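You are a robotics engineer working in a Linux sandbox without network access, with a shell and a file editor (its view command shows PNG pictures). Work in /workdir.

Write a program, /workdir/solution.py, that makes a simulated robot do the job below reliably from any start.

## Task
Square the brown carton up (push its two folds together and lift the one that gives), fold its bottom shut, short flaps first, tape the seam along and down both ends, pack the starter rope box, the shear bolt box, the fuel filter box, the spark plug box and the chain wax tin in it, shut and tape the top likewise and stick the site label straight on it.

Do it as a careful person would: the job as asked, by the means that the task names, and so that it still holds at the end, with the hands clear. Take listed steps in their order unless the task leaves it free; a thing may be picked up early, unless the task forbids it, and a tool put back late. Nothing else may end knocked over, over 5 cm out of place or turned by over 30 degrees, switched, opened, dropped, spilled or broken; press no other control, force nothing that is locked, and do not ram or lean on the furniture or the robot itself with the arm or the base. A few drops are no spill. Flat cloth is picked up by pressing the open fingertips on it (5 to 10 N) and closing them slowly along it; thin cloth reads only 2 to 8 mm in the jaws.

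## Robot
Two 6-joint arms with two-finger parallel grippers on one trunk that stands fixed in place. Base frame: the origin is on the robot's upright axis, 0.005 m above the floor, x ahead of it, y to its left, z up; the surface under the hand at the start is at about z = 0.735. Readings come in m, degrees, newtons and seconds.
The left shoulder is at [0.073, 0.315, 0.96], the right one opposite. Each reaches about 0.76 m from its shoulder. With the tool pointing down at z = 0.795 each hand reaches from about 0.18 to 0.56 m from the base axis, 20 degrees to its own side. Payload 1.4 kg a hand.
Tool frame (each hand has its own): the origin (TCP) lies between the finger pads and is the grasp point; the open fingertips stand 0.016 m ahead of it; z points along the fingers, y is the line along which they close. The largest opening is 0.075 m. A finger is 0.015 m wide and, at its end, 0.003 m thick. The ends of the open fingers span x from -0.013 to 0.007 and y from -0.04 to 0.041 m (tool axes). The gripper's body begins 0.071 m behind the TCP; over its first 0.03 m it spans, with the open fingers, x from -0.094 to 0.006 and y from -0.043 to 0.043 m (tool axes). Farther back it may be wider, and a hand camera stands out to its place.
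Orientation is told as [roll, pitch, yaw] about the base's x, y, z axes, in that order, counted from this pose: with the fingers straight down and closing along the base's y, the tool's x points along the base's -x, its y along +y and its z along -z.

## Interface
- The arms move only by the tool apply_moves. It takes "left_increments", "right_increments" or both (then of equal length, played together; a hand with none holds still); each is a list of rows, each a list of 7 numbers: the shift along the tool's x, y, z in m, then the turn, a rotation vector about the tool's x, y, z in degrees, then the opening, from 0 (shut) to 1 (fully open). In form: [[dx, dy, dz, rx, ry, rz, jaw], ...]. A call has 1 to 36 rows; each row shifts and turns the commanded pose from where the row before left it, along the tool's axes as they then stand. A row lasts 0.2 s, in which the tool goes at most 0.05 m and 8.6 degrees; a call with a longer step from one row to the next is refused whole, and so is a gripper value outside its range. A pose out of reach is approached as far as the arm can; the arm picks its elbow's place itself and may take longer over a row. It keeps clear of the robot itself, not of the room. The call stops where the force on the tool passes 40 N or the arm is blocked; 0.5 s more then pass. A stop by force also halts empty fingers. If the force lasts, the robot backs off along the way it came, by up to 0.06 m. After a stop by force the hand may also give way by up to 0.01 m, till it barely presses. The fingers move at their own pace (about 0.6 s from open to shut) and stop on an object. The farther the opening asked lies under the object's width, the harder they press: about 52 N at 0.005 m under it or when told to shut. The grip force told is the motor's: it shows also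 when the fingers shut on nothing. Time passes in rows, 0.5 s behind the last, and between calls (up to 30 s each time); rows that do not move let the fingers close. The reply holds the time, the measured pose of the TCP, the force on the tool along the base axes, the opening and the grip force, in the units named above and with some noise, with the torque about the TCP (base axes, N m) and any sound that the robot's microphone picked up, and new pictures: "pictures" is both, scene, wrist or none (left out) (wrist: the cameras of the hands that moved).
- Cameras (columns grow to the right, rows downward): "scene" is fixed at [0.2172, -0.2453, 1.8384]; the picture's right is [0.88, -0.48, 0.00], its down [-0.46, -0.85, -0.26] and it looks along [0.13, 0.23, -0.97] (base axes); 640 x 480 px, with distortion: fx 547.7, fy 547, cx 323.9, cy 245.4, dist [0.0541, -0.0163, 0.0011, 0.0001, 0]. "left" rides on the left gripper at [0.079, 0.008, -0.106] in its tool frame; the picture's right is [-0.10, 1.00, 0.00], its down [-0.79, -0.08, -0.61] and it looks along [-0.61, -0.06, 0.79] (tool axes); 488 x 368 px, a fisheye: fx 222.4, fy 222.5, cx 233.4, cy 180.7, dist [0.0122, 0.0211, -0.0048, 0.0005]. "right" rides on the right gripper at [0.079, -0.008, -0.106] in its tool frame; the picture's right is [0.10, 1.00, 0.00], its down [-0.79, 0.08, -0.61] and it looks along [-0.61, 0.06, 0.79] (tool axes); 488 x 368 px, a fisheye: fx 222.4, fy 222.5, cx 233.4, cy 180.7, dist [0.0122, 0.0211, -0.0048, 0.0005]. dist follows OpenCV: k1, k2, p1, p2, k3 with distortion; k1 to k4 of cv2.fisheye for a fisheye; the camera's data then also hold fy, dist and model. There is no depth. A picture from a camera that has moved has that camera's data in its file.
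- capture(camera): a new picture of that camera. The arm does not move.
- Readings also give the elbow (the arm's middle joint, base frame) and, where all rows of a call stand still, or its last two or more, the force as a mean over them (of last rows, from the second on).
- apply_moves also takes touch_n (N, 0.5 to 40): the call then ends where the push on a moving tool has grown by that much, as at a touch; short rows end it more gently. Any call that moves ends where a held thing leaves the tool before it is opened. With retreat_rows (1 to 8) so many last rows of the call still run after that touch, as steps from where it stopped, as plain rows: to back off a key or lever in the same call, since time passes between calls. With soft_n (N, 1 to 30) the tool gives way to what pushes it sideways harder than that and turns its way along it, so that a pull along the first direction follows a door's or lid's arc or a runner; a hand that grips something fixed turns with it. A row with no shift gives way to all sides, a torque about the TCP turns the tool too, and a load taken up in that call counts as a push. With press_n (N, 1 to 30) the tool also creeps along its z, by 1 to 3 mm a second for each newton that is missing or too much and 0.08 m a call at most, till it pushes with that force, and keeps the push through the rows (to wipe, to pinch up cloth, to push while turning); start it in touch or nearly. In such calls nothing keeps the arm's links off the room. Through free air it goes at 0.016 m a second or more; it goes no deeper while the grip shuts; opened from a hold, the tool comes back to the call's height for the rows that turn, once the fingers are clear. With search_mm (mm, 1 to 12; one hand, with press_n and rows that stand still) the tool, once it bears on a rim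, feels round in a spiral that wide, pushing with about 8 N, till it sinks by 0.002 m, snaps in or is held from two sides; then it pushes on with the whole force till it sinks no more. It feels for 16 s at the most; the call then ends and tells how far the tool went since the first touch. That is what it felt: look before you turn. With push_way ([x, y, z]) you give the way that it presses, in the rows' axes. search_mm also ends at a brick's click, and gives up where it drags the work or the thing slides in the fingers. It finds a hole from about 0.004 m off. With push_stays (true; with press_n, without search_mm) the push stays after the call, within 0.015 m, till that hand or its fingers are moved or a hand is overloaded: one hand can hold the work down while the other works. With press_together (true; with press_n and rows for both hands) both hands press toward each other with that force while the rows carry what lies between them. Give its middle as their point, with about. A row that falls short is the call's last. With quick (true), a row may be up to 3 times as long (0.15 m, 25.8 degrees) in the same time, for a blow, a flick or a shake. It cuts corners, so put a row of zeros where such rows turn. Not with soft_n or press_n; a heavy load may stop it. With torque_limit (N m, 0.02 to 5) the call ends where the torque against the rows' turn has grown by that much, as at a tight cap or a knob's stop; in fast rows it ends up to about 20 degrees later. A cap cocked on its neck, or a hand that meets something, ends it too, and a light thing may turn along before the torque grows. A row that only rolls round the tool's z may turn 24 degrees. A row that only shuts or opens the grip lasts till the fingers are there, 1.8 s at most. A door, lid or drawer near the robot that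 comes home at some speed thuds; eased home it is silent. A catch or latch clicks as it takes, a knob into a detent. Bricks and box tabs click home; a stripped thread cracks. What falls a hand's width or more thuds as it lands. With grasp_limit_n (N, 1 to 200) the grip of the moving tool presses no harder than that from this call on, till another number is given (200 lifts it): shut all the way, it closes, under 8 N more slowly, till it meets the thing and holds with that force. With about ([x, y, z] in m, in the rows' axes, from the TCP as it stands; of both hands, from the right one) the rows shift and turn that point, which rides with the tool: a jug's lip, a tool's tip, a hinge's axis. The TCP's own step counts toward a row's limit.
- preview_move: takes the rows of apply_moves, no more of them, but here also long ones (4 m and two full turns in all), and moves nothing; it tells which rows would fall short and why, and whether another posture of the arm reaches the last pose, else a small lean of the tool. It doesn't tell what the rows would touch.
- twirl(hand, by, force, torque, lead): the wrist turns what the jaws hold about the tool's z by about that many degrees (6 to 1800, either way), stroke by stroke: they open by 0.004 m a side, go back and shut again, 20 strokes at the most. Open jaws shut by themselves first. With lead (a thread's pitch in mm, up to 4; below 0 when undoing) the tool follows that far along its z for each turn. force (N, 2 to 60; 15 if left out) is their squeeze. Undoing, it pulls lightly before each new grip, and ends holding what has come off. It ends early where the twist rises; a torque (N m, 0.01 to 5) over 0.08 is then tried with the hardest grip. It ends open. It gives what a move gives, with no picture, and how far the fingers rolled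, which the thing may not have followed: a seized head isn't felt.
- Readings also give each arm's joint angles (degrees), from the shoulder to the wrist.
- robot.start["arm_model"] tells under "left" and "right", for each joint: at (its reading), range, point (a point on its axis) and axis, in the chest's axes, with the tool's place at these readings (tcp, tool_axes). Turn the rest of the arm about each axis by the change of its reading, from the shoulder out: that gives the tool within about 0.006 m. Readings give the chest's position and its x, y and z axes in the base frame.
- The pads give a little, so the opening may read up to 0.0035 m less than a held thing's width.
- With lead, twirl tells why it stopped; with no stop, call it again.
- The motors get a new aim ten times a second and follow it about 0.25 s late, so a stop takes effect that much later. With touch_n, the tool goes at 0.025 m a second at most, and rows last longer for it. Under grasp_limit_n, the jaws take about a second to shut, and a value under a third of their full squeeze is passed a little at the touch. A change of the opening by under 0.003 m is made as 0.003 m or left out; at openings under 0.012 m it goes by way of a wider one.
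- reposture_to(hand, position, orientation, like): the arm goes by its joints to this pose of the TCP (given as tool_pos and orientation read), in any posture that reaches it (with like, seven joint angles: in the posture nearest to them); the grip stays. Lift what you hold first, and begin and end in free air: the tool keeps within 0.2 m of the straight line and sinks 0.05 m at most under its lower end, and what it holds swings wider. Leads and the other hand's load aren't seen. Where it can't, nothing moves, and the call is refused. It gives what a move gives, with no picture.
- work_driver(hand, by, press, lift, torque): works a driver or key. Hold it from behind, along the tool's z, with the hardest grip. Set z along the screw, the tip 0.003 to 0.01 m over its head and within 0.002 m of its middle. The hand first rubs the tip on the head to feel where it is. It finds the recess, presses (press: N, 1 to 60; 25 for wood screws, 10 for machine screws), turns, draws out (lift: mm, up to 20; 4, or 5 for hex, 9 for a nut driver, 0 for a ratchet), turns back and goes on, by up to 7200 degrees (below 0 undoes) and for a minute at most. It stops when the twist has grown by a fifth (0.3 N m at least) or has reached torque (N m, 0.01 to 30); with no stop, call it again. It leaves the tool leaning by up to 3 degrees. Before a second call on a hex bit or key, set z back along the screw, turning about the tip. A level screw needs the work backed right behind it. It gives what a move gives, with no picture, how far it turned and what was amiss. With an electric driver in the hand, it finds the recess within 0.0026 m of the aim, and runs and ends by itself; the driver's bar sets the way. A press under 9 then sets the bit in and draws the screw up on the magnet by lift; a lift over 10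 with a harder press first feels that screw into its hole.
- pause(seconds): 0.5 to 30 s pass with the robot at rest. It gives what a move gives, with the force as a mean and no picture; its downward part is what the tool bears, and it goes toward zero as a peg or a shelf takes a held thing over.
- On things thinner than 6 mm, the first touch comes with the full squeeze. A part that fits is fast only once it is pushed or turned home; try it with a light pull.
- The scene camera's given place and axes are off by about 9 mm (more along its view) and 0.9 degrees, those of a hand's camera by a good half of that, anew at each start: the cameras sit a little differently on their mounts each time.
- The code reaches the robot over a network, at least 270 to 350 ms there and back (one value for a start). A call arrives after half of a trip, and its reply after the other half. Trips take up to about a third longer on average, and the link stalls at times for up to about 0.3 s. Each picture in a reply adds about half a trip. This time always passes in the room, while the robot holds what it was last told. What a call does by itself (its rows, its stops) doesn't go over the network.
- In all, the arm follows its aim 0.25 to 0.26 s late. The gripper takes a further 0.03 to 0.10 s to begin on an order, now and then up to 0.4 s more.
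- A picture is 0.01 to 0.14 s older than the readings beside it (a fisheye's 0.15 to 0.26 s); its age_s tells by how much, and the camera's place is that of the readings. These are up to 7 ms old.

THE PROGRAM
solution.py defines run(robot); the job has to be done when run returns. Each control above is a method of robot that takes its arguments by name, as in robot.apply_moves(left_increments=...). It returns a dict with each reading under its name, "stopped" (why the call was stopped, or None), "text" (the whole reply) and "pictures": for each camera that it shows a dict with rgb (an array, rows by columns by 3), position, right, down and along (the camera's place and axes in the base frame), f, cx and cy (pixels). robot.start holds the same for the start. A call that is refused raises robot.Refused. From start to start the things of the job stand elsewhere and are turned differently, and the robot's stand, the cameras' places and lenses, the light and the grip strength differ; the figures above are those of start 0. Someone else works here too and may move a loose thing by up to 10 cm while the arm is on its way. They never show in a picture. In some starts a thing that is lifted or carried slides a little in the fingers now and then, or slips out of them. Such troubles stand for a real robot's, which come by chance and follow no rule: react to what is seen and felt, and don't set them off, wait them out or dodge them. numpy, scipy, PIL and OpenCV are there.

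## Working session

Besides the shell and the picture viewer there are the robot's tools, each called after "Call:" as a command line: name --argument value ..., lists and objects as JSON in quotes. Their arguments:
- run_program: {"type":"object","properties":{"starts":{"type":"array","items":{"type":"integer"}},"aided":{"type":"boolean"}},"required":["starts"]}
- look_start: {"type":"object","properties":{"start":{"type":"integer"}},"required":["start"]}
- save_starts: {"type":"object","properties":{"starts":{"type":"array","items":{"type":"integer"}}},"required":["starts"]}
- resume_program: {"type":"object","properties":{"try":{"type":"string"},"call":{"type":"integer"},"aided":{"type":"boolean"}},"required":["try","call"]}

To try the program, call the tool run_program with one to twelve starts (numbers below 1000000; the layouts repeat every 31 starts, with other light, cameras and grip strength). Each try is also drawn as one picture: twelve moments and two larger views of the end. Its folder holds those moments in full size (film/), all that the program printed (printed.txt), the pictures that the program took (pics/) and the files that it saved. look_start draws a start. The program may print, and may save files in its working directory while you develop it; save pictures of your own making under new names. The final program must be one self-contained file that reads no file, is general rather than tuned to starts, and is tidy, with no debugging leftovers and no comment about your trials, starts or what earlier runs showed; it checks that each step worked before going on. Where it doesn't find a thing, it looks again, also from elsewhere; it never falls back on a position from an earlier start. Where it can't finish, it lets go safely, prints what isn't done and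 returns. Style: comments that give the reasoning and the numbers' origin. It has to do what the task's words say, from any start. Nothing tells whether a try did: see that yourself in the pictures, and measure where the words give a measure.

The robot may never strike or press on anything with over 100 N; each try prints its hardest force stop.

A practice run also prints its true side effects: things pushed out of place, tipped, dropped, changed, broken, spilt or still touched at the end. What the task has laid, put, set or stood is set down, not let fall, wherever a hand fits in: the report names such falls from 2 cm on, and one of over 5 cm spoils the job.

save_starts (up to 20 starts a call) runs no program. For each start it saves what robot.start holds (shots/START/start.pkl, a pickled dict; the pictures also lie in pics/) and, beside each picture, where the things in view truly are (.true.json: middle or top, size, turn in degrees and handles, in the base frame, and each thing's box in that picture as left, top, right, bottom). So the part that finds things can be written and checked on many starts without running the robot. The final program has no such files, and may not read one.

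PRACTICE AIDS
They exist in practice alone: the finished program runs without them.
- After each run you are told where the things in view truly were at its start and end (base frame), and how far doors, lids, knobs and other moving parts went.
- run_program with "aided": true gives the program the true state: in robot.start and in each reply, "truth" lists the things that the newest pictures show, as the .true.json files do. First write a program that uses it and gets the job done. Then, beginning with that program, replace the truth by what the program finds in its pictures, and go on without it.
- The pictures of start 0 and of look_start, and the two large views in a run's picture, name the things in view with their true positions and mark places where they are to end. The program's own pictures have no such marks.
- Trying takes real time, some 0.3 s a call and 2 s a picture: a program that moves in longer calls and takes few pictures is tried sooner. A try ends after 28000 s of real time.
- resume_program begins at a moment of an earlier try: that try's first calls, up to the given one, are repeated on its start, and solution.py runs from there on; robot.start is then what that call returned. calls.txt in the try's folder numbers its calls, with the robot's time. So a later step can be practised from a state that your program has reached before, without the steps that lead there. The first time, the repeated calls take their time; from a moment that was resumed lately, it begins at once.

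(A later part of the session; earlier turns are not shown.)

```bash
cd /workdir; cat src/c_cameras.py src/d_shapes.py src/e_sight.py
```

```text
# ---------------------------------------------------------------- the cameras and their calibration

def camera_pose(picture):
    pose = shift(*picture["position"])
    axes = np.column_stack([picture["right"], picture["down"], picture["along"]])
    pose[:3, :3] = Rotation.from_matrix(axes).as_matrix()
    return pose


class View:
    """A picture from a hand's fisheye camera, with the state of both arms when it was taken."""

    def __init__(self, picture, arm, arms):
        self.rgb = np.ascontiguousarray(picture["rgb"], np.uint8)
        self.focal = np.array([picture["f"], picture["fy"]])
        self.centre = np.array([picture["cx"], picture["cy"]])
        self.lens = np.r_[picture["dist"][::-1], 1]
        self.arm = arm
        self.states = {each: (each.joints - each.zero_error, each.gap) for each in arms}
        self.loads = {each: each.load for each in arms}
        self.maps = {}
        self.place()

    def joints(self, arm):
        return self.states[arm][0] + arm.zero_error

    def place(self):
        self.pose = self.arm.links(self.joints(self.arm))[-1] @ self.arm.mount
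        self.inverse = inv(self.pose)

    def project(self, points):
        return self.pixels(apply(self.inverse, points))

    def pixels(self, points):
        """Where points of the camera's frame show."""
        angle = np.minimum(np.arctan2(norm(points[..., :2]), points[..., 2]), 1.6)
        radius = angle * np.polyval(self.lens, angle ** 2)
        return unit(points[..., :2]) * radius[..., None] * self.focal + self.centre

    def rays(self, pixels):
        flat = (pixels - self.centre) / self.focal
        angles = np.linspace(0, 1.6, 400)
        angle = np.interp(norm(flat), angles * np.polyval(self.lens, angles ** 2), angles)[..., None]
        return np.concatenate([unit(flat) * np.sin(angle), np.cos(angle)], -1)


def features(view, sisters):
    """SIFT features as rays and descriptors. What stays dark in all pictures of one camera is its
    own gripper or the lens's rim, and is left out."""
    usual = np.percentile([other.rgb[..., 1] for other in sisters], 85, axis=0)
    free = cv2.erode(np.uint8(usual > 0.6 * np.median(usual)), np.ones((9, 9)))
    sift = cv2.SIFT_create(1500, contrastThreshold=0.015)
    points, marks = sift.detectAndCompute(cv2.cvtColor(view.rgb, cv2.COLOR_RGB2GRAY), free)
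    # OpenCV's doubling of the picture moves its key points by a quarter of a pixel.
    return (view.rays(np.array([point.pt for point in points]) - 0.25),
            np.sqrt(marks / marks.sum(1, keepdims=True)))


def matches(one, two, pose_one, pose_two):
    """Index pairs of features that look alike and agree with one motion of the camera."""
    alike = one[1] @ two[1].T
    i, j = np.arange(len(alike)), alike.argmax(1)
    best, mutual = alike[i, j], alike.argmax(0)[j] == i
    alike[i, j] = 0
    a, b = one[0] @ pose_one[:3, :3].T, two[0][j] @ pose_two[:3, :3].T
    roughly = np.abs(np.cross(a, b) @ unit(pose_two[:3, 3] - pose_one[:3, 3])) < 0.25
    keep = mutual & (1 - best < 0.7 * (1 - alike.max(1))) & roughly & ((a * b).sum(1) > 0.5)
    if keep.sum() < 15:
        return np.zeros((0, 2), int)
    a, b = one[0][keep], two[0][j[keep]]
    _, agree = cv2.findEssentialMat(a[:, :2] / a[:, 2:], b[:, :2] / b[:, 2:], np.eye(3),
                                    cv2.RANSAC, 0.99, 0.008)
    return np.c_[i, j][keep][(agree[:, 0] > 0) & (agree.sum() >= 12)]


def sightings(views):
    """For each sighting of a point seen three times or more: its view, its point and its ray."""
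    found = [features(view, [v for v in views if v.arm is view.arm]) for view in views]
    poses = [view.pose for view in views]
    first = np.cumsum([0] + [len(rays) for rays, _ in found])
    pairs = np.vstack([matches(found[a], found[b], poses[a], poses[b]) + first[[a, b]]
                       for a, b in itertools.combinations(range(len(views)), 2)])
    graph = coo_matrix((np.ones(len(pairs)), pairs.T), shape=(first[-1], first[-1]))
    point = connected_components(graph, directed=False)[1]
    keep = np.bincount(point)[point] >= 3
    return (np.repeat(np.arange(len(views)), np.diff(first))[keep],
            np.unique(point[keep], return_inverse=True)[1],
            np.vstack([rays for rays, _ in found])[keep])


def gather(shape, index, values):
    total = np.zeros(shape + values.shape[1:])
    np.add.at(total, index, values)
    return total


def calibrate(views, arms):
    """Find each arm's joint zeros and its camera's true seat by bundle adjustment on the room.

    Every camera pose is free, but tied to the pose that the corrected arm would give it; the two
    shoulders thus fix the frame. Returns the points that fit within a pixel or so.
    """
    seen, point, ray = sightings(views)
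    count, points = len(views), point.max() + 1

    def shoulder_error(arm, own):
        """However far its zeros are off, a hand is only millimetres out in the usual posture."""
        usual = np.array([0, 15, 90, 75, 90, 0])
        return own[12:] + (arm.links(usual) - arm.links(usual + own[:6]))[-1, :3, 3]

    def expected(view, errors):
        arm, own = view.arm, errors.reshape(2, 15)[arms.index(view.arm)]
        return (shift(*shoulder_error(arm, own)) @ arm.links(view.joints(arm) + own[:6])[-1]
                @ arm.mount @ nudge(own[6:12]))

    # How far zeros, seats and tools are said to be off, and what the play leaves unexplained.
    doubt = np.tile([0.4] * 3 + [3] * 3 + [0.004] * 3 + [0.35] * 3 + [0.003] * 3, 2)
    slack = np.tile([0.0006] * 3 + [0.11] * 3, count)
    errors = np.zeros(30)
    poses = np.array([view.pose for view in views])
    effect = np.vstack([np.transpose([change_of(pose, expected(view, e * 1e-4)) / 1e-4
                                      for e in np.eye(30)]) for view, pose in zip(views, poses)])
    tie = np.hstack([np.eye(6 * count), -effect]) / slack[:, None]
    where = gather((points,), point, (poses[seen] @ np.c_[ray, np.ones(len(ray))][..., None])[:, :3, 0])
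    where /= np.bincount(point)[:, None]
    for sweep in range(36):
        axes = poses[seen, :3, :3]
        local = ((where[point] - poses[seen, :3, 3])[:, None] @ axes)[:, 0]
        toward = unit(local)
        miss = (toward - ray)[..., None]
        # Sightings count less the more they miss, on a scale that shrinks to under a pixel.
        scale = max(0.003, 0.1 * 0.8 ** sweep)
        weight = (1 / (1 + (norm(toward - ray) / scale) ** 2) / max(0.002, scale / 3) ** 2)[:, None, None]
        across = (np.eye(3) - toward[:, :, None] * toward[:, None]) / norm(local)[:, None, None]
        by_point = across @ axes.mT
        by_pose = np.dstack([-across, np.radians(np.cross(np.eye(3), toward[:, None]))])
        # The points are eliminated from the normal equations, at first damped by their distance.
        distance = norm(where - poses[:, :3, 3].mean(0))
        loose = inv(gather((points,), point, weight * by_point.mT @ by_point)
                    + np.eye(3) / ((0.15 if sweep < 15 else 10) * distance[:, None, None]) ** 2)
        pull = gather((points,), point, weight * by_point.mT @ miss)
        shared = gather((count, points), (seen, point), weight * by_pose.mT @ by_point)
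        passed, shared = (m.swapaxes(1, 2).reshape(6 * count, -1) for m in (shared @ loose, shared))
        normal = block_diag(*gather((count,), seen, weight * by_pose.mT @ by_pose)) - passed @ shared.T
        slope = gather((count,), seen, weight * by_pose.mT @ miss).ravel() - passed @ pull.ravel()
        apart = np.ravel([change_of(expected(view, errors), pose) for view, pose in zip(views, poses)])
        step = -np.linalg.solve(block_diag(normal, np.diag(doubt ** -2)) + tie.T @ tie,
                                np.r_[slope, errors / doubt ** 2] + tie.T @ (apart / slack))
        step *= sweep > 2  # the points find their rough distance first
        errors += step[-30:]
        poses = poses @ [nudge(change) for change in step[:-30].reshape(count, 6)]
        stride = -(loose @ (pull + (step[:-30] @ shared).reshape(points, 3, 1)))[..., 0]
        where += unit(stride) * np.minimum(norm(stride), 0.4 * distance)[:, None]
    for arm, own in zip(arms, errors.reshape(2, 15)):
        arm.zero_error = arm.zero_error + own[:6]
        arm.mount = arm.mount @ nudge(own[6:12])
        arm.shoulder = shift(*shoulder_error(arm, own)) @ arm.shoulder
        arm.aim = arm.aim._replace(pose=arm.pose)
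    for view in views:
        view.place()
    fitting = norm(toward - ray) < 0.006
    if fitting.mean() < 0.6:
        raise Failed("the cameras could not be calibrated")
    return where[np.bincount(point, fitting) >= 3]


# Joint angles, alike for both arms, from which the cameras see the whole table from 0.3 m up.
# They differ enough in every joint to tell the joints' zero errors apart.
SURVEY = [[18, 10, 80, 70, 120, 23], [1, 8, 118, 65, 134, 23], [-43, 22, 64, 68, 92, -7],
          [-61, 20, 101, 70, 44, 6], [-36, -9, 137, 36, 45, 42], [3, 32, 88, 72, 44, 4],
          [17, -19, 130, 12, 81, -46], [51, -36, 126, 51, 100, -46], [-15, 15, 90, 73, 50, -92]]


# ---------------------------------------------------------------- shapes (measured in pictures)

def prism(outline, low, high):
    """The four-cornered faces of an upright prism over a convex outline."""
    count = len(outline)
    rings = [np.c_[outline, np.full(count, z)] for z in (low, high)]
    faces = [[rings[0][i - 1], rings[0][i], rings[1][i], rings[1][i - 1]] for i in range(count)]
    faces += [ring[[i, i + 1, -i - 2, -i - 1]] for ring in rings for i in range(count // 2 - 1)]
    return np.array(faces)


def rectangle(x0, x1, y0, y1):
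    return np.array([[x0, y0], [x1, y0], [x1, y1], [x0, y1]])


def circle(x, y, radius, count=12):
    angles = np.arange(count) * 360 / count
    return np.c_[x + radius * cos(angles), y + radius * sin(angles)]


def sheet(x0, x1, y0, y1, z=0.0):
    return np.c_[rectangle(x0, x1, y0, y1), np.full(4, z)][None]


def block(x0, x1, y0, y1, z0, z1, pose=np.eye(4)):
    """An obstacle: the pose of its middle and its half sizes."""
    low, high = np.array([x0, y0, z0]), np.array([x1, y1, z1])
    return pose @ shift(*(low + high) / 2), (high - low) / 2


def balls_along(a, b, radius, spacing=None):
    count = int(norm(np.subtract(b, a)) / (spacing or radius)) + 2
    return np.c_[np.linspace(a, b, count), np.full(count, radius)]


def balls_round(faces, spacing=0.02):
    """Small balls along the faces' edges."""
    balls = [balls_along(face[i - 1], face[i], 0.001, spacing) for face in faces for i in range(4)]
    return np.unique(np.vstack(balls).round(4), axis=0)


CUBE = prism(rectangle(-1, 1, -1, 1), -1, 1)


def balls_on(blocks):
    return balls_round(np.vstack([apply(pose, CUBE[:4] * half) for pose, half in blocks]), 0.03)


def moved(pose, balls):
    """Balls (x, y, z, radius) carried by one pose or by each of an array of poses."""
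    centres = balls[:, :3] @ pose[..., :3, :3].mT + pose[..., None, :3, 3]
    return np.concatenate([centres, np.broadcast_to(balls[:, 3:], centres[..., :1].shape)], -1)


def distance_to(blocks, balls):
    """The least gap between any of the blocks and each set of balls."""
    least = np.ones(balls.shape[:-2])
    for pose, half in blocks:
        out = np.abs((balls[..., :3] - pose[:3, 3]) @ pose[:3, :3]) - half
        gaps = norm(np.maximum(out, 0)) + np.minimum(out.max(-1), 0) - balls[..., 3]
        least = np.minimum(least, gaps.min(-1))
    return least


# A finger is a wedge: its sections' height over the tip, extent along -x, and thickness.
FINGER = np.vstack([sheet(-width, 0.006, 0, thick, TIP - height) for height, width, thick in [
    (0, 0.009, 0.003), (0.01, 0.016, 0.004), (0.02, 0.025, 0.006), (0.03, 0.035, 0.009),
    (0.042, 0.047, 0.015), (0.055, 0.062, 0.022), (0.07, 0.088, 0.032)]])
PALM = prism(circle(-0.044, 0, 0.052), TIP - 0.1, TIP - 0.07)
FINGER_BALLS = balls_round(FINGER, 0.025)
PALM_BALLS = np.vstack([
    balls_round(PALM[:12], 0.03),
    balls_along([-0.044, 0, -0.08], -WRIST_TO_TCP, 0.033),  # motors
    balls_along([-0.01, 0, -0.125], [0.07, 0, -0.125], 0.012),  # the camera's stalk
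    [[0.086, 0, -0.115, 0.026]]])  # the camera
# The robot's beam, mast and shoulders, with the distance that it keeps from them.
CHEST = [block(-0.15, 0.17, -0.43, 0.43, 0.03, 0.115), block(-0.12, 0.1, -0.07, 0.07, -0.7, 1),
         block(0, 0.13, 0.24, 0.36, 0, 0.28), block(0, 0.13, -0.36, -0.24, 0, 0.28)]


def body_balls(frames):
    """Balls that outline palm, wrist and forearm."""
    return np.concatenate([
        moved(frames[..., 6, :, :], PALM_BALLS),
        moved(frames[..., 3, :, :], balls_along([0, 0, 0], WRIST_LINK * Z, 0.042)),
        moved(frames[..., 2, :, :], balls_along([-0.04, 0, 0], FOREARM * Z, 0.042))], -2)


def arm_balls(frames, gap, load=Load()):
    """The same with the fingers and what they hold."""
    finger = FINGER_BALLS + [0, gap / 2, 0, 0]
    front = np.vstack([finger, finger * [1, -1, 1, 1], load.balls])
    return np.concatenate([moved(frames[..., 6, :, :], front), body_balls(frames)], -2)


def arm_blocks(frames, gap, load):
    """An arm as an obstacle for the other one."""
    half = gap / 2
    in_tool = [block(-0.035, 0.006, -half - 0.009, half + 0.009, -0.014, TIP),
               block(-0.065, 0.006, -half - 0.025, half + 0.025, -0.054, -0.014),
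               block(-0.096, 0.008, -0.052, 0.052, -0.084, -0.05),
               block(-0.077, -0.011, -0.033, 0.033, -0.2, -0.084),
               block(-0.01, 0.11, -0.025, 0.025, -0.14, -0.09), *load.blocks]
    return ([(frames[6] @ pose, size) for pose, size in in_tool]
            + [block(-0.04, 0.04, -0.04, 0.04, -0.03, length + 0.03, frames[k])
               for k, length in ((2, FOREARM), (3, WRIST_LINK))])


# The carton: the walls' lengths between their hinges (on the inner faces) and their height, the
# flaps' depth, and the card. Short flaps are hinged one card lower, so that they lie underneath.
LONG, SHORT, HEIGHT, FLAP, CARD = 0.22, 0.15, 0.101, 0.075, 0.004
AJAR = 4.5  # flat, its walls meet at 2 degrees; pictures tell that angle to about 2 degrees


def carton_walls(corner=90.0):
    """Each wall's frame (x along it, y inward, z along the tube) and length, about the middle.
    In order: at -y, +x, +y and -x. corner is the angle at the fold between the last and first."""
    half = LONG / 2 * X, SHORT / 2 * np.array([cos(corner), sin(corner), 0])
    return [(placed(*-half[1], 0), LONG), (placed(*half[0], corner), SHORT),
            (placed(*half[1], 180), LONG), (placed(*-half[0], 180 + corner), SHORT)]


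def carton_panels(corner, flaps):
    """Frame, length and depth (along z) of the walls, the four flaps at +z and those at -z."""
    panels = []
    for k, (wall, length) in enumerate(carton_walls(corner)):
        rim = HEIGHT / 2 - CARD * (k % 2)
        panels += [(wall @ shift(z=-rim), length + CARD, 2 * rim)]
        panels += [(wall @ turn(Y, 180 * end) @ shift(z=rim) @ turn(X, -flaps[k + 4 * end]),
                    length - 0.006, FLAP) for end in (0, 1)]
    return panels


def carton_faces(corner, flaps):
    return np.array([apply(pose, [[-length / 2, y, 0], [length / 2, y, 0],
                                  [length / 2, y, depth], [-length / 2, y, depth]])
                     for pose, length, depth in carton_panels(corner, flaps) for y in (0, -CARD)])


def resting(pose, tilt, faces):
    """The frame of a tilted shape that rests on the table at a pose."""
    return pose @ shift(z=-apply(tilt, faces)[..., 2].min()) @ tilt


# The things to pack: colour and size. The tin is round.
GOODS = {"starter rope box": ("blue", (0.08, 0.054, 0.024)),
         "shear bolt box": ("red", (0.07, 0.048, 0.03)),
         "fuel filter box": ("green", (0.078, 0.04, 0.038)),
         "spark plug box": ("yellow", (0.088, 0.026, 0.026)),
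         "chain wax tin": ("orange", (0.054, 0.054, 0.035))}

# The tape gun as it lies on its side plate: x from the handle to the roller, z up from its middle.
GUN_HALF = 0.029
HANDLE_Y = -0.0176
ROLLER, ROLLER_RADIUS = np.array([0.142, -0.051, 0]), 0.012
GUN_HANDLE = prism(rectangle(-0.15, -0.022, HANDLE_Y - 0.011, HANDLE_Y + 0.011), -0.014, 0.013)
GUN_ROLL = prism(circle(0.039, 0.0075, 0.054), -0.025, 0.024)
GUN_BOXES = [(-0.1535, -0.02, HANDLE_Y - 0.011, HANDLE_Y + 0.011, -GUN_HALF, GUN_HALF),
             (-0.016, 0.094, -0.048, 0.0625, -GUN_HALF, GUN_HALF),
             (0.094, 0.154, -0.063, -0.01, -GUN_HALF, GUN_HALF)]

# The label about its middle, x along it and away from the robot, and the feeder under it.
LABEL_HALF = np.array([0.057, 0.038])
LABEL_SHEET = sheet(-LABEL_HALF[0], LABEL_HALF[0], -LABEL_HALF[1], LABEL_HALF[1])
FEEDER_HEIGHT = 0.0755
FEEDER_BOXES = [(-0.033, 0.085, -0.06, 0.06, -FEEDER_HEIGHT, 0), (-0.057, 0, -0.045, 0.045, -0.015, 0)]

# The table's top about its middle; the leaflet, which leans back, about the middle of its foot.
TABLE_HALF = np.array([0.35, 0.65])
TABLE_TOP = sheet(-TABLE_HALF[0], TABLE_HALF[0], -TABLE_HALF[1], TABLE_HALF[1], -0.003)
LEAFLET_SHEET = apply(turn(Y, -62), sheet(0, 0.3, -0.21, 0.21))
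LEAFLET_BOXES = [(0.035 * k, 0.2, -0.21, 0.21, 0, 0.067 * (k + 1)) for k in range(4)]


# ---------------------------------------------------------------- finding things in pictures

# Colours with the table taken as neutral grey of brightness 1: the hue and how far it may be off,
# the least and greatest saturation, and the least brightness.
COLOURS = {"card": (31, 7, 0.25, 0.6, 0.35), "tape": (29, 9, 0.55, 1, 0.35),
           "blue": (220, 20, 0.22, 1, 0.6), "red": (0, 11, 0.28, 1, 0.5),
           "green": (124, 30, 0.22, 1, 0.4), "yellow": (47, 8, 0.36, 1, 0.6),
           "orange": (20, 7, 0.36, 1, 0.6), "gun": (14, 24, 0.45, 1, 0.45),
           "white": (0, 360, -1, 0.16, 1.3), "table": (0, 360, -1, 0.09, 0.62)}


def ramp(value, width):
    return np.clip(value / width, -1, 1)


def sample(image, pixels):
    """An image's values at pixels of any shape; zero outside."""
    grid = np.float32(pixels).reshape(len(pixels), -1, 2)
    values = cv2.remap(image, grid, None, cv2.INTER_LINEAR)
    return values.reshape(pixels.shape[:-1] + image.shape[2:])


def rims(faces, count=6):
    """Points round each face, close enough together for a fisheye's bent lines."""
    shares = (np.arange(count) / count)[:, None]
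    points = faces[:, :, None] + (np.roll(faces, -1, 1) - faces)[:, :, None] * shares
    return points.reshape(len(faces), -1, 3)


def silhouette(view, faces):
    mask = np.zeros(view.rgb.shape[:2], np.uint8)
    points = apply(view.inverse, rims(faces))
    for outline in view.pixels(points[points[..., 2].max(1) > 0]):
        cv2.fillPoly(mask, [np.int32(outline * 16)], 1, shift=4)
    return mask


def unhidden(view):
    """1 where a picture shows the room, 0 where it shows the robot, a load or the lens's rim."""
    rows, columns = view.rgb.shape[:2]
    hidden = np.uint8(norm(np.dstack(np.meshgrid(range(columns), range(rows))) - view.centre)
                      > 1.08 * view.focal[0])
    for arm, (_, gap) in view.states.items():
        frames = arm.links(view.joints(arm))
        wedge = np.array([[a[i - 1], a[i], b[i], b[i - 1]] for a, b in zip(FINGER, FINGER[1:])
                          for i in range(4)]) + gap / 2 * Y
        hidden |= silhouette(view, apply(frames[-1], np.vstack([wedge, wedge * [1, -1, 1], PALM])))
        balls = moved(view.inverse, body_balls(frames))
        for ball in balls[(balls[:, 3] > 0.01) & (balls[:, 2] > balls[:, 3])]:
            size = view.focal[0] * np.arcsin(ball[3] / norm(ball[:3]))
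            cv2.circle(hidden, np.int32(view.pixels(ball[:3])).tolist(), int(size), 1, -1)
    for arm, load in view.loads.items():
        for pose, half in load.blocks:
            hidden |= silhouette(view, apply(arm.links(view.joints(arm))[-1] @ pose, CUBE * half))
    return 1 - cv2.dilate(hidden, np.ones((9, 9)))


def balance(views):
    """Learn the table's colour in one camera: the bluish grey among all that is seen at its height."""
    ground = np.mgrid[0.3:0.62:0.01, -0.45:0.45:0.01, 0:1].reshape(3, -1).T
    shown = np.vstack([sample(view.rgb * unhidden(view)[..., None], view.project(ground))
                       for view in views]).astype(float)
    shown = shown[shown.min(1) > 50]
    warmth = (shown[:, 0] - shown[:, 2]) / shown.sum(1)
    low, high = np.percentile(warmth, [8, 40])
    return np.median(shown[(warmth > low) & (warmth < high)], axis=0)


def evidence(view, colour):
    """For each pixel: 1 if it has the colour, -1 if not, 0 if that can't be told."""
    if not view.maps:
        view.maps["hsv"] = cv2.cvtColor(np.float32(view.rgb / view.arm.grey), cv2.COLOR_RGB2HSV)
        view.maps["unhidden"] = unhidden(view)
    if colour not in view.maps:
        hue, saturation, value = np.moveaxis(view.maps["hsv"], -1, 0)
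        middle, off, least, most, bright = COLOURS[colour]
        found = np.min([ramp(off - np.abs(wrap(hue - middle)), 3), ramp(value - bright, 0.15),
                        ramp(saturation - least, 0.1)], axis=0)
        pale = ramp(most + 0.04 * (most == 1) - saturation, 0.04)
        # What is too deep a brown for card may be tape on it as well as the roll beside it.
        found = np.minimum(found, np.maximum(pale, 0) if colour == "card" else pale)
        # Closing wipes out print and slits.
        found = cv2.morphologyEx(np.float32(found), cv2.MORPH_CLOSE, np.ones((5, 5)))
        view.maps[colour] = found * view.maps["unhidden"]
    return view.maps[colour]


CELL = 0.005
GROUND = np.dstack(np.mgrid[0.05:0.95:CELL, -0.85:0.85:CELL])


def from_above(views, colour, height):
    """What the views say of a colour on a level plane; only what lies in it shows alike in all."""
    plane = np.dstack([GROUND, np.full(GROUND.shape[:2], height)])
    said = np.array([sample(evidence(view, colour), view.project(plane))
                     / norm(plane - view.pose[:3, 3]) ** 2 for view in views])
    return np.float32(said.sum(0) / (np.abs(said).sum(0) + 0.3))


def likely_places(plan, faces, yaws):
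    """(score, x, y, yaw) for each yaw, best first: where the faces, seen from above, lie on the
    colour and have none of it round them."""
    reach = int(norm(faces[..., :2]).max() / CELL) + 4
    places = []
    for yaw in yaws:
        inside = np.zeros((2 * reach + 1,) * 2, np.float32)
        for face in apply(turn(Z, yaw), faces):
            cv2.fillPoly(inside, [np.int32((face[:, 1::-1] / CELL + reach) * 16)], 1, shift=4)
        around = cv2.dilate(inside, np.ones((7, 7))) - inside
        score = cv2.filter2D(plan, -1, inside / inside.sum() - around / around.sum(),
                             borderType=cv2.BORDER_CONSTANT) / 2
        places.append((score.max(), *GROUND.reshape(-1, 2)[score.argmax()], yaw))
    return sorted(places, reverse=True)


def outline_misses(view, colour, faces, reach):
    """Along a model's outline: which of its rim points show, their outward normals and lengths in
    the picture, and how far out (in pixels; nan if nowhere near) the colour ends there."""
    ends = view.project(rims(faces, 12))
    middles = ends[:, 1::2].reshape(-1, 2)
    along = (np.roll(ends[:, ::2], -1, 1) - ends[:, ::2]).reshape(-1, 2)
    normals = unit(along[:, ::-1] * [1, -1])
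    mask, found = np.float32(silhouette(view, faces)), evidence(view, colour)
    sides = sample(mask, middles - 1.5 * normals) - sample(mask, middles + 1.5 * normals)
    shows = np.flatnonzero((np.abs(sides) > 0.6) & (sample(view.maps["unhidden"], middles) > 0))
    if not len(shows):
        return shows, np.zeros((0, 2)), np.zeros(0), np.zeros(0)
    normals = normals[shows] * np.sign(sides[shows, None])
    steps = np.arange(-reach - 3, reach + 3.1, 0.5)
    profile = sample(found, middles[shows, None] + steps[:, None] * normals[:, None])
    runs = cv2.blur(profile, (5, 1))
    inner, outer = runs[:, 3:-9], -runs[:, 9:-3]
    edge = (inner + outer) * (np.minimum(inner, outer) > 0.25)
    best = (edge * (1 - 0.25 * (steps[6:-6] / max(reach, 8)) ** 2)).argmax(1)
    misses = np.where(edge.max(1) > 0, steps[6:-6][best], np.nan)
    return shows, normals, np.minimum(norm(along[shows]), 25), misses


Fit = namedtuple("Fit", "values match shown doubt")
# How far from the outline, in pixels, the edges are sought in each round of a fit.
FROM_AFAR = (30, 25, 20, 14, 10, 7, 5, 4, 3, 3)


def fit(views, model, values, doubt, reaches=FROM_AFAR[3:]):
    """Adjust a model's values until its outlines lie on the colours' edges in all the views.

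    model(values) gives {colour: faces}. match is the share of the outline that lies within two
    pixels of an edge, shown the outline's length in pixels, doubt what is left of the first doubt.
    """
    first, doubt = np.array(values, float), np.array(doubt, float)
    values = first.copy()
    for reach in reaches:
        parts = model(values)
        varied = [model(values + change) for change in np.diag(doubt * 1e-3)]
        normal, slope = np.eye(len(values)), (first - values) / doubt
        matched = shown = 0.0
        for colour, faces in parts.items():
            points = np.array([rims(each[colour], 12)[:, 1::2].reshape(-1, 3)
                               for each in [parts] + varied])
            for view in views:
                shows, normals, lengths, misses = outline_misses(view, colour, faces, max(reach, 6))
                pixels = view.project(points[:, shows])
                effect = ((pixels[1:] - pixels[0]) * normals).sum(-1) / 1e-3
                # About every 20 pixels of outline count as one measurement good to a pixel; close
                # by, where a pixel is under 1.5 mm, that is the unit instead.
                size = np.maximum(0.0015 * view.focal[0] / norm(points[0, shows] - view.pose[:3, 3]), 1)
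                lengths = lengths / size
                weights = np.nan_to_num(lengths / 20 / (size ** 2 + (2.5 * misses / reach) ** 2))
                normal += effect * weights @ effect.T
                slope += effect @ (weights * np.nan_to_num(misses))
                matched += lengths[np.abs(misses) <= 2 * size].sum()
                shown += lengths.sum()
        values += np.linalg.solve(normal, slope) * doubt
    return Fit(values, matched / max(shown, 1), shown, np.sqrt(np.diag(inv(normal))) * doubt)
```

```bash
cd /workdir; cat src/f_things.py src/g_bench.py
```

```text
# ---------------------------------------------------------------- the things on the table

class Thing:
    """A rigid thing that lies on the table: how it looks, the room it takes, and where it is."""

    def __init__(self, name, colour, faces, boxes, yaws, height=0.0, weight=0.0, centre=(0, 0, 0)):
        self.name, self.colour, self.faces, self.boxes = name, colour, faces, boxes
        self.yaws = yaws  # the ways it may lie
        self.height = height  # of its frame over the table
        self.weight, self.centre = weight, centre
        self.pose = None  # while it is not found yet, in a hand or packed
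        self.home = None  # where it was first taken from
        self.arm = None  # the one on its side of the table

    def blocks(self):
        return [] if self.pose is None else [block(*box, self.pose) for box in self.boxes]

    def facing(self, tool):
        return self.pose

    def as_load(self, tool, pose=None):
        """What a tool will carry that grasps the thing where it lies, or holds it at a pose."""
        seat = inv(tool) @ (self.facing(tool) if pose is None else pose)
        blocks = [block(*box, seat) for box in self.boxes]
        return Load(self, self.weight, apply(seat, self.centre), seat, blocks, balls_on(blocks))

    def fit_at(self, views, x, y, yaw):
        def model(v):
            return {self.colour: apply(placed(v[0], v[1], self.height, v[2]), self.faces)}
        return fit(views, model, [x, y, yaw], [0.02, 0.02, 12 if len(self.yaws) > 1 else 1e-3])

    def take(self, values):
        self.pose = placed(*values[:2], self.height, values[2])

    def accept(self, found):
        """Take a fit's values if it is good; less will do if it only confirms what was believed."""
        stayed = self.pose is not None and norm(found.values[:2] - self.pose[:2, 3]) < 0.012
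        good = found.match > (0.4 if stayed else 0.55) and found.shown > 100
        if good:
            self.take(found.values)
        return good

    def refit(self, views):
        """Correct the pose by views in which the thing should be about where it was."""
        return self.accept(self.fit_at(views, *self.pose[:2, 3], yaw_of(self.pose)))

    def fits_on(self, views, free):
        level = self.height + self.faces[..., 2].mean()
        plan = np.where(free, from_above(views, self.colour, level), -1)
        return [self.fit_at(views, x, y, yaw)
                for score, x, y, yaw in likely_places(plan, self.faces, self.yaws)[:3] if score > 0.15]

    def best_fit(self, views, free):
        """Look for the thing where it was and on all the free cells of the ground plan."""
        fits = self.fits_on(views, free)
        if self.pose is not None:
            fits.append(self.fit_at(views, *self.pose[:2, 3], yaw_of(self.pose)))
        return max(fits, key=lambda found: found.match, default=Fit(np.zeros(3), 0, 0, None))


class Gun(Thing):
    width, grip = 0.022, 200  # of its handle; as hard as the jaws can

    def __init__(self):
        super().__init__("tape gun", "gun", np.vstack([GUN_HANDLE, GUN_ROLL]), GUN_BOXES,
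                         range(-110, 71, 10), GUN_HALF, 4.3, (0.015, -0.005, 0))

    @staticmethod
    def grasp(pitch=34):
        """Across the handle, just behind the roll. More pitch would put the camera on the handle."""
        return hand([-0.04 - 0.0012 * max(25 - pitch, 0), HANDLE_Y, -0.015], 0, pitch)

    def grasps(self):
        for pitch in (34, 28, 20, 10, 0):
            yield (34 - pitch) / 3000, [Aim(shift(z=height) @ self.pose @ self.grasp(pitch), 0.05)
                                        for height in (0.08, 0)]


class Good(Thing):
    """One of the things to pack; its frame is in the middle of its foot."""

    grip = 12  # newtons; a light box is spoilt by a hard grip

    def __init__(self, name, colour, size):
        self.size = length, width, height = size
        self.width, self.round = width, length == width
        box = (-length / 2, length / 2, -width / 2, width / 2, 0, height)
        outline = circle(0, 0, length / 2) if self.round else rectangle(*box[:4])
        super().__init__(name, colour, prism(outline, 0, height), [box],
                         [0] if self.round else range(0, 180, 15), 0.0, 0.7, height / 2 * Z)

    def facing(self, tool):
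        """Of its poses that look alike, the one whose y is nearest to the tool's."""
        off = wrap(yaw_of(tool @ turn(Z, 90)) - 90 - yaw_of(self.pose))
        return self.pose @ turn(Z, off if self.round else 180 * (abs(off) > 90))

    def grasp(self, pitch=-3, lean=0):
        """Across its width, half way down. Held off its middle, it would swivel between the pads."""
        return hand([0.012 * sin(pitch), 0, self.size[2] / 2 - 0.001], 0, pitch, lean)

    def grasps(self):
        outward = np.degrees(np.arctan2(*(self.pose - self.arm.shoulder)[1::-1, 3]))
        yaws = outward + np.arange(-75, 76, 25) if self.round else yaw_of(self.pose) + np.array([0, 180])
        for yaw, pitch, lean in itertools.product(yaws, (-5, -2, 1, 5, 12, 24, 36, 48, -12),
                                                  (0, -8, 8, -16, 16)):
            pose = placed(*self.pose[:3, 3], yaw) @ self.grasp(pitch, lean)
            yield (abs(pitch) / 6000 + abs(lean) / 2000 + abs(wrap(yaw - outward)) / 1e5,
                   [Aim(shift(z=height) @ pose, min(self.width + 0.022, OPENING)) for height in (0.06, 0.03, 0)])


class Carton(Thing):
    """The carton, with its frame on the table under its middle. It changes shape: corner is the
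    angle between its walls, flaps how far each is folded in, and tilt how it rests."""

    name, colour, yaws, height, pose = "carton", "card", range(-135, -40, 5), 0.0, None

    def __init__(self):
        self.corner, self.flaps, self.tilt = 2.0, np.zeros(8), turn(X, 90)
        self.taped = False  # whether the flaps at +z are

    def at(self, pose):
        """A likeness of the carton at another pose."""
        other = copy.deepcopy(self)
        other.pose = pose
        return other

    def become(self, other):
        vars(self).update(vars(other))

    def tipped(self, goal):
        """Its likeness after a quarter turn away from the robot. When it then stands, its ends are
        renamed so that +z is up."""
        other = self.at(goal)
        other.tilt = (turn(Y, 90) @ inv(ahead(self.pose)) @ self.pose @ self.tilt).round()
        if other.tilt[2, 2] < 0:
            other.tilt, other.flaps = other.tilt @ turn(Y, 180), np.roll(self.flaps, 4)
            other.corner, other.taped = 180 - self.corner, False
        if other.tilt[2, 2] > 0:
            other.pose, other.tilt = goal @ other.tilt, np.eye(4)
        other.yaws = yaw_of(other.pose) + np.arange(-40, 41, 8)
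        return other

    @property
    def stands(self):
        return self.tilt[2, 2] > 0.5

    def holds(self, pose):
        return (np.abs(inv(self.pose) @ pose)[:2, 3] < [LONG / 2, SHORT / 2]).all()

    def shape(self, corner, flaps):
        faces = apply(self.tilt, carton_faces(corner, flaps))
        return faces - faces[..., 2].min() * Z

    @property
    def faces(self):
        return self.shape(self.corner, self.flaps)

    @property
    def boxes(self):
        return [np.c_[self.faces.min((0, 1)), self.faces.max((0, 1))].ravel()]

    @property
    def body(self):
        """The frame in its middle."""
        return resting(self.pose, self.tilt, carton_faces(self.corner, self.flaps))

    @property
    def top(self):
        """The frame between the hinges of the standing carton's upper long flaps."""
        return self.body @ shift(z=HEIGHT / 2)

    def blocks(self):
        if self.pose is None:
            return []
        return [block(-length / 2, length / 2, -CARD, 0, 0, depth, self.body @ pose)
                for pose, length, depth in carton_panels(self.corner, self.flaps)]

    def fit_at(self, views, x, y, yaw):
        def model(v):
            return {"card": apply(placed(v[0], v[1], 0, v[2]),
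                                  self.shape(v[3], np.r_[v[4:], self.flaps[4:]]))}
        return fit(views, model, [x, y, yaw, self.corner, *self.flaps[:4]],
                   [0.03, 0.03, 10, 10, *np.where(self.taped, 0.01, 2 + self.flaps[:4] / 10)], FROM_AFAR)

    def take(self, values):
        super().take(values)
        self.corner, self.flaps[:4] = values[3] if values[3] > AJAR else 2.0, values[4:]
        self.yaws = values[2] + np.arange(-80, 81, 8)

    def fits_on(self, views, free):
        """Until it is tipped up, it may have opened by any angle."""
        believed, fits = self.corner, []
        opening = self.pose is not None and np.allclose(self.tilt, turn(X, 90))
        for self.corner in (2, 25, 55, 85) if opening else [believed]:
            fits += super().fits_on(views, free)
            fits += [self.fit_at(views, *self.pose[:2, 3], yaw_of(self.pose))] if opening else []
        self.corner = believed
        return fits


# ---------------------------------------------------------------- looking and finding ways

AMPLE = 0.015  # more clearance than this is no better: a hand gets within about 5 mm of its aim
Choice = namedtuple("Choice", "score room option")


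def clearance(arm, path, blocks):
    frames = arm.links(arm.joints_for(np.array([aim.pose for aim in path]))[0])
    return distance_to(blocks, arm_balls(frames, arm.gap, arm.load)).min()


def room(arm, path, blocks, load=None):
    """The least clearance along a path of aims; a degree from a joint's stop counts as 1.5 mm.
    Only the fingers and what they hold may touch the table."""
    q, margin = arm.joints_for(np.array([aim.pose for aim in path]))
    if margin.min() < 0:
        return -1.0
    frames = arm.links(q)
    gap = max(arm.gap if aim.gap is None else aim.gap for aim in path)
    return min(0.0015 * margin.min(), (body_balls(frames) @ [0, 0, 1, -1]).min() + 0.005,
               distance_to(blocks, arm_balls(frames, gap, load or arm.load)).min())


def rate(options, room_for):
    """Of (cost, option) pairs, the one with the most room beyond its cost."""
    chosen = Choice(-1.0, -1.0, None)
    for cost, option in sorted(options, key=lambda pair: pair[0]):
        if AMPLE - cost <= chosen.score:
            break
        spare = min(room_for(option), AMPLE)
        if spare > 0 and spare - cost > chosen.score:
            chosen = Choice(spare - cost, spare, option)
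    return chosen


def needed(option, what):
    if option is None:
        raise Failed(f"there is no room to {what}")
    return option


def choose(options, room_for, what):
    return needed(rate(options, room_for).option, what)


def best_path(arm, options, blocks, load=None):
    return rate(options, lambda path: room(arm, path, blocks, load)).option


def best_room(arm, options, blocks, load=None):
    return rate(options, lambda path: room(arm, path, blocks, load)).room


def choose_path(arm, options, blocks, what):
    return needed(best_path(arm, options, blocks), what)


def swept_by(arm, path, load=None):
    return [each for aim in path for each in
            arm_blocks(arm.links(arm.joints_for(aim.pose)[0]), aim.gap or 0, load or arm.load)]


def carried(change, path):
    """A path that has gone along with a thing's change of pose."""
    return [aim._replace(pose=change @ aim.pose, force=change[:3, :3] @ aim.force) for aim in path]


class Bench(Rig):
    """The robot at its table, with all that lies on it."""

    def __init__(self, robot):
        super().__init__(robot)
        self.table = None
        self.leaflet = Thing("leaflet", "white", LEAFLET_SHEET, LEAFLET_BOXES, range(-30, 31, 10))
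        self.carton = Carton()
        self.gun = Gun()
        self.label = Thing("label", "white", LABEL_SHEET, FEEDER_BOXES, range(-60, 61, 10),
                           FEEDER_HEIGHT)
        self.goods = [Good(name, *looks) for name, looks in GOODS.items()]
        self.things = [self.leaflet, self.carton, self.gun, self.label, *self.goods]
        self.loose = [*self.goods, self.gun]
        self.dice = np.random.default_rng(0)

    def obstacles(self, *but):
        return CHEST + [each for thing in self.things if thing not in but for each in thing.blocks()]

    def fixtures(self):
        """What has to stay where it is."""
        return self.obstacles(self.carton, *self.loose)

    def other(self, arm):
        return self.arms[arm is self.left]

    def other_arm(self, arm, aim=None):
        """The other arm as obstacles: where it is, or at an aim."""
        return swept_by(self.other(arm), [aim or self.other(arm).aim])

    def on_table(self, points):
        """How far points are inside the table's rim."""
        inside = np.asarray(points)[..., :2] - self.table[:2, 3]
        return (TABLE_HALF - np.abs(inside @ self.table[:2, :2])).min(-1)

    def route(self, arm, goal, blocks, berth=0.03):
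        """Joint angles that lead to an aim round the blocks: the shortest way through poses
        scattered above the straight one, of which only as many legs are checked as need be."""
        gap = max(arm.gap, goal.gap or 0)
        ends = np.array([arm.aim.pose, goal.pose])
        q = arm.joints_for(ends)[0]
        near = q[0] + (q[1] - q[0]) * self.dice.uniform(-0.1, 1.1, (300, 1)) + self.dice.normal(0, 12, (300, 6))
        near[:, 1:3] -= self.dice.uniform(0, 30, (300, 2))  # shoulder and elbow raise the hand
        nodes, margin = arm.joints_for(np.vstack([*(shift(z=z) @ ends for z in (0.04, 0.08, 0.14, 0.2)),
                                                  arm.links(near)[:, -1]]))
        nodes = np.vstack([q, nodes[margin > 6]])

        def clearance(joints):
            return distance_to([*blocks, block(-2, 2, -2, 2, -1, 0)], arm_balls(arm.links(joints), gap, arm.load))

        # A swing gives things a wide berth, except near its ends where they are closer.
        spare = clearance(q)

        def clear(joints):
            least = np.minimum(spare - 0.003 + berth / 60 * norm(joints[:, None] - q), berth).min(1)
            return clearance(joints) >= least

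        nodes = nodes[clear(nodes)]
        cost, checked = norm((nodes[:, None] - nodes) * SWEEP) + 10, set()
        while len(checked) < 300:
            before, chain = dijkstra(cost, indices=0, return_predecessors=True)[1], [1]
            while chain[0] > 0:
                chain.insert(0, before[chain[0]])
            if chain[0] < 0:
                break
            legs = [leg for leg in zip(chain, chain[1:]) if leg not in checked]
            if not legs:
                return nodes[chain[1:]]
            a, b = legs[0]
            checked.add((a, b))
            if not clear(np.linspace(nodes[a], nodes[b], int(cost[a, b] / 4))).all():
                cost[a, b] = cost[b, a] = np.inf
        if berth > 0.01:
            return self.route(arm, goal, blocks, berth / 2)
        raise Failed(f"the {arm.name} arm finds no free way")

    def travel(self, goals):
        """Take arms through free air to their aims: together if they stay apart, else in turn."""
        for arm, goal in goals.items():
            if goal.gap is not None:
                arm.aim = arm.aim._replace(gap=goal.gap)
        if len(goals) == 2:
            ways = eased({arm: self.route(arm, goals[arm], self.obstacles()) for arm in goals})
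            left, right = (arm.links(ways[arm]) for arm in self.arms)
            if all(distance_to(arm_blocks(a, OPENING, self.left.load),
                               arm_balls(b, OPENING, self.right.load)) > 0.03
                   for a, b in zip(left, right)):
                self.swing(ways)
                return
        for arm in sorted(goals, key=lambda arm: -room(arm, [goals[arm]], self.other_arm(arm))):
            self.swing(eased({arm: self.route(arm, goals[arm], self.obstacles() + self.other_arm(arm))}))

    def viewpoint(self, arm, point, distance, blocks, aside=0.0):
        """A pose from which a hand's camera, on its own side of a point, looks down at it."""
        way = np.degrees(np.arctan2(*(point - arm.shoulder[:3, 3])[1::-1])) - arm.side * (15 + aside)
        options = []
        for yaw, pitch, further in itertools.product(range(-40, 41, 20), (-10, 5, 20, 35, 50),
                                                     (1, 0.8, 1.2, 1.5)):
            # The middle of what the fingers leave of the picture is 20 degrees off their line.
            pose = (hand(point, way + yaw, pitch) @ turn(Y, -20) @ shift(z=-distance * further)
                    @ turn(Y, 20) @ shift(*FINGERTIP - arm.mount[:3, 3]))
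            options.append(((abs(yaw) + abs(pitch - 25)) / 4000 + abs(further - 1) / 50, Aim(pose)))
        return rate(options, lambda aim: room(arm, [aim], blocks) - 0.015).option

    def views_of(self, point, arms, distance=0.36, aside=0.0):
        goals = {}
        for arm in arms:
            # An arm that stays, or whose pose is chosen already, is in the way of this one.
            beside = self.other_arm(arm, *goals.values()) if goals or len(arms) == 1 else []
            goals[arm] = self.viewpoint(arm, point, distance, self.obstacles() + beside, aside) or arm.aim
        self.travel(goals)
        return self.look(arms)

    def approach(self, paths):
        """Bring hands to the start of their paths. An idle arm that is in the way goes first, if
        it can to where it sees the carton."""
        for arm, path in paths.items():
            idle, swept = self.other(arm), swept_by(arm, path)
            if idle not in paths and clearance(idle, [idle.aim], swept) < 0.05:
                blocks = self.obstacles() + self.other_arm(idle) + [(at, half + 0.05) for at, half in swept]
                aims = (self.viewpoint(idle, point, 0.36, blocks, 15)
                        for point in np.linspace(self.carton.body[:3, 3], [0.5, 0.45 * idle.side, 0], 4))
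                self.travel({idle: next(filter(None, aims), idle.aim)})
        self.travel({arm: path[0] for arm, path in paths.items()})

    def free_for(self, thing):
        """The cells of the ground plan on which to look for a thing: the gun and the leaflet have
        the colours of several others."""
        cells = np.dstack([GROUND, np.zeros(GROUND.shape) + 0.01])[:, :, None]
        alike = [each for other in (self.gun, self.leaflet) if other is not thing
                 for each in other.blocks()]
        return (self.on_table(GROUND) > -0.03) & (distance_to(alike, cells) > 0)

    def seen_in(self, thing, views):
        """Whether the views show a thing, where it was or elsewhere; its pose is then set."""
        return (thing.pose is not None and thing.refit(views)
                or thing.accept(thing.best_fit(views, self.free_for(thing))))

    def find(self, thing, views=()):
        """Locate a thing in the views at hand; failing that, look at it, and then all round."""
        if views and self.seen_in(thing, views):
            return
        arms = [arm for arm in self.arms if not arm.load.blocks]
        if thing.pose is not None:
            middle = apply(thing.pose, thing.faces.mean((0, 1)))
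            nearest = min(arms, key=lambda arm: norm(arm.shoulder[:3, 3] - middle))
            for distance, aside in ((0.38, 0), (0.45, -25)):
                views = self.views_of(middle, arms if thing is self.carton else [nearest], distance, aside)
                if self.seen_in(thing, views):
                    return
        views = []
        for arm in arms:
            for x, y in ((0.45, 0.05), (0.6, 0.3), (0.55, 0.55), (0.35, 0.45)):
                views += self.views_of(np.array([x, y * arm.side, 0]), [arm], 0.4, -15)
        if not self.seen_in(thing, views):
            raise Failed(f"the {thing.name} is nowhere to be seen")

    def reach_for(self, thing, plan):
        """Bring hands to the start of the paths that plan() gives, and return these paths as they
        have to run for where the thing is seen from there: it may have been moved meanwhile."""
        for _ in range(4):
            paths, before = plan(), thing.pose
            self.approach(paths)
            views = self.look(list(paths))
            if not thing.refit(views):
                self.find(thing, views)
            elif (np.abs(change_of(before, thing.pose)) < [0.012] * 3 + [6] * 3).all():
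                return {arm: carried(thing.pose @ inv(before), path) for arm, path in paths.items()}
            if norm(change_of(before, thing.pose)[:3]) > 0.03:
                break
        raise Failed(f"the {thing.name} is not where the hands expect it")

    def both_reach_for(self, options, what):
        """The same for both hands at the carton, each by the best of its options(arm)."""
        return self.reach_for(self.carton, lambda: {
            arm: choose_path(arm, options(arm), self.obstacles(self.carton), what) for arm in self.arms})

    def survey(self):
        """Look all round, calibrate arms and cameras, and find the table and all that is on it."""
        views = []
        for q in SURVEY:
            self.swing(eased({arm: [q] for arm in self.arms}), gap=0)
            views += self.look()
        points = calibrate(views, self.arms)
        for arm in self.arms:
            arm.grey = balance([view for view in views if view.arm is arm])
        _, x, y, yaw = likely_places(from_above(views, "table", 0), TABLE_TOP, range(-24, 25, 3))[0]
        top = fit(views, lambda v: {"table": apply(nudge(v), TABLE_TOP)}, [x, y, 0, 0, 0, yaw],
                  [0.05, 0.05, 0.01, 1, 1, 3], FROM_AFAR)
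        if top.match < 0.4:
            raise Failed("the table's rim is not to be seen")
        self.table = placed(*top.values[:2], 0, top.values[5])
        for arm in self.arms:
            arm.shoulder = self.table @ inv(nudge(top.values)) @ arm.shoulder
            arm.aim = arm.aim._replace(pose=arm.pose)
        for view in views:
            view.place()
        # Nothing on the table but the leaflet is higher than the feeder.
        high = points[(self.on_table(points) > 0) & (np.abs(points[:, 2] - 0.18) < 0.09)]
        self.leaflet.pose = placed(*np.median(high, axis=0)[:2], 0, yaw) @ shift(-0.09, -0.02)
        for _ in range(3):
            self.leaflet.take(self.leaflet.fit_at(views, *self.leaflet.pose[:2, 3],
                                                  yaw_of(self.leaflet.pose)).values)
        for thing in [thing for thing in self.things[1:] if not self.seen_in(thing, views)]:
            self.find(thing)
        for thing in self.loose:
            thing.arm = self.left if (inv(self.table) @ thing.pose)[1, 3] > 0 else self.right
        self.gun.arm = self.right
```

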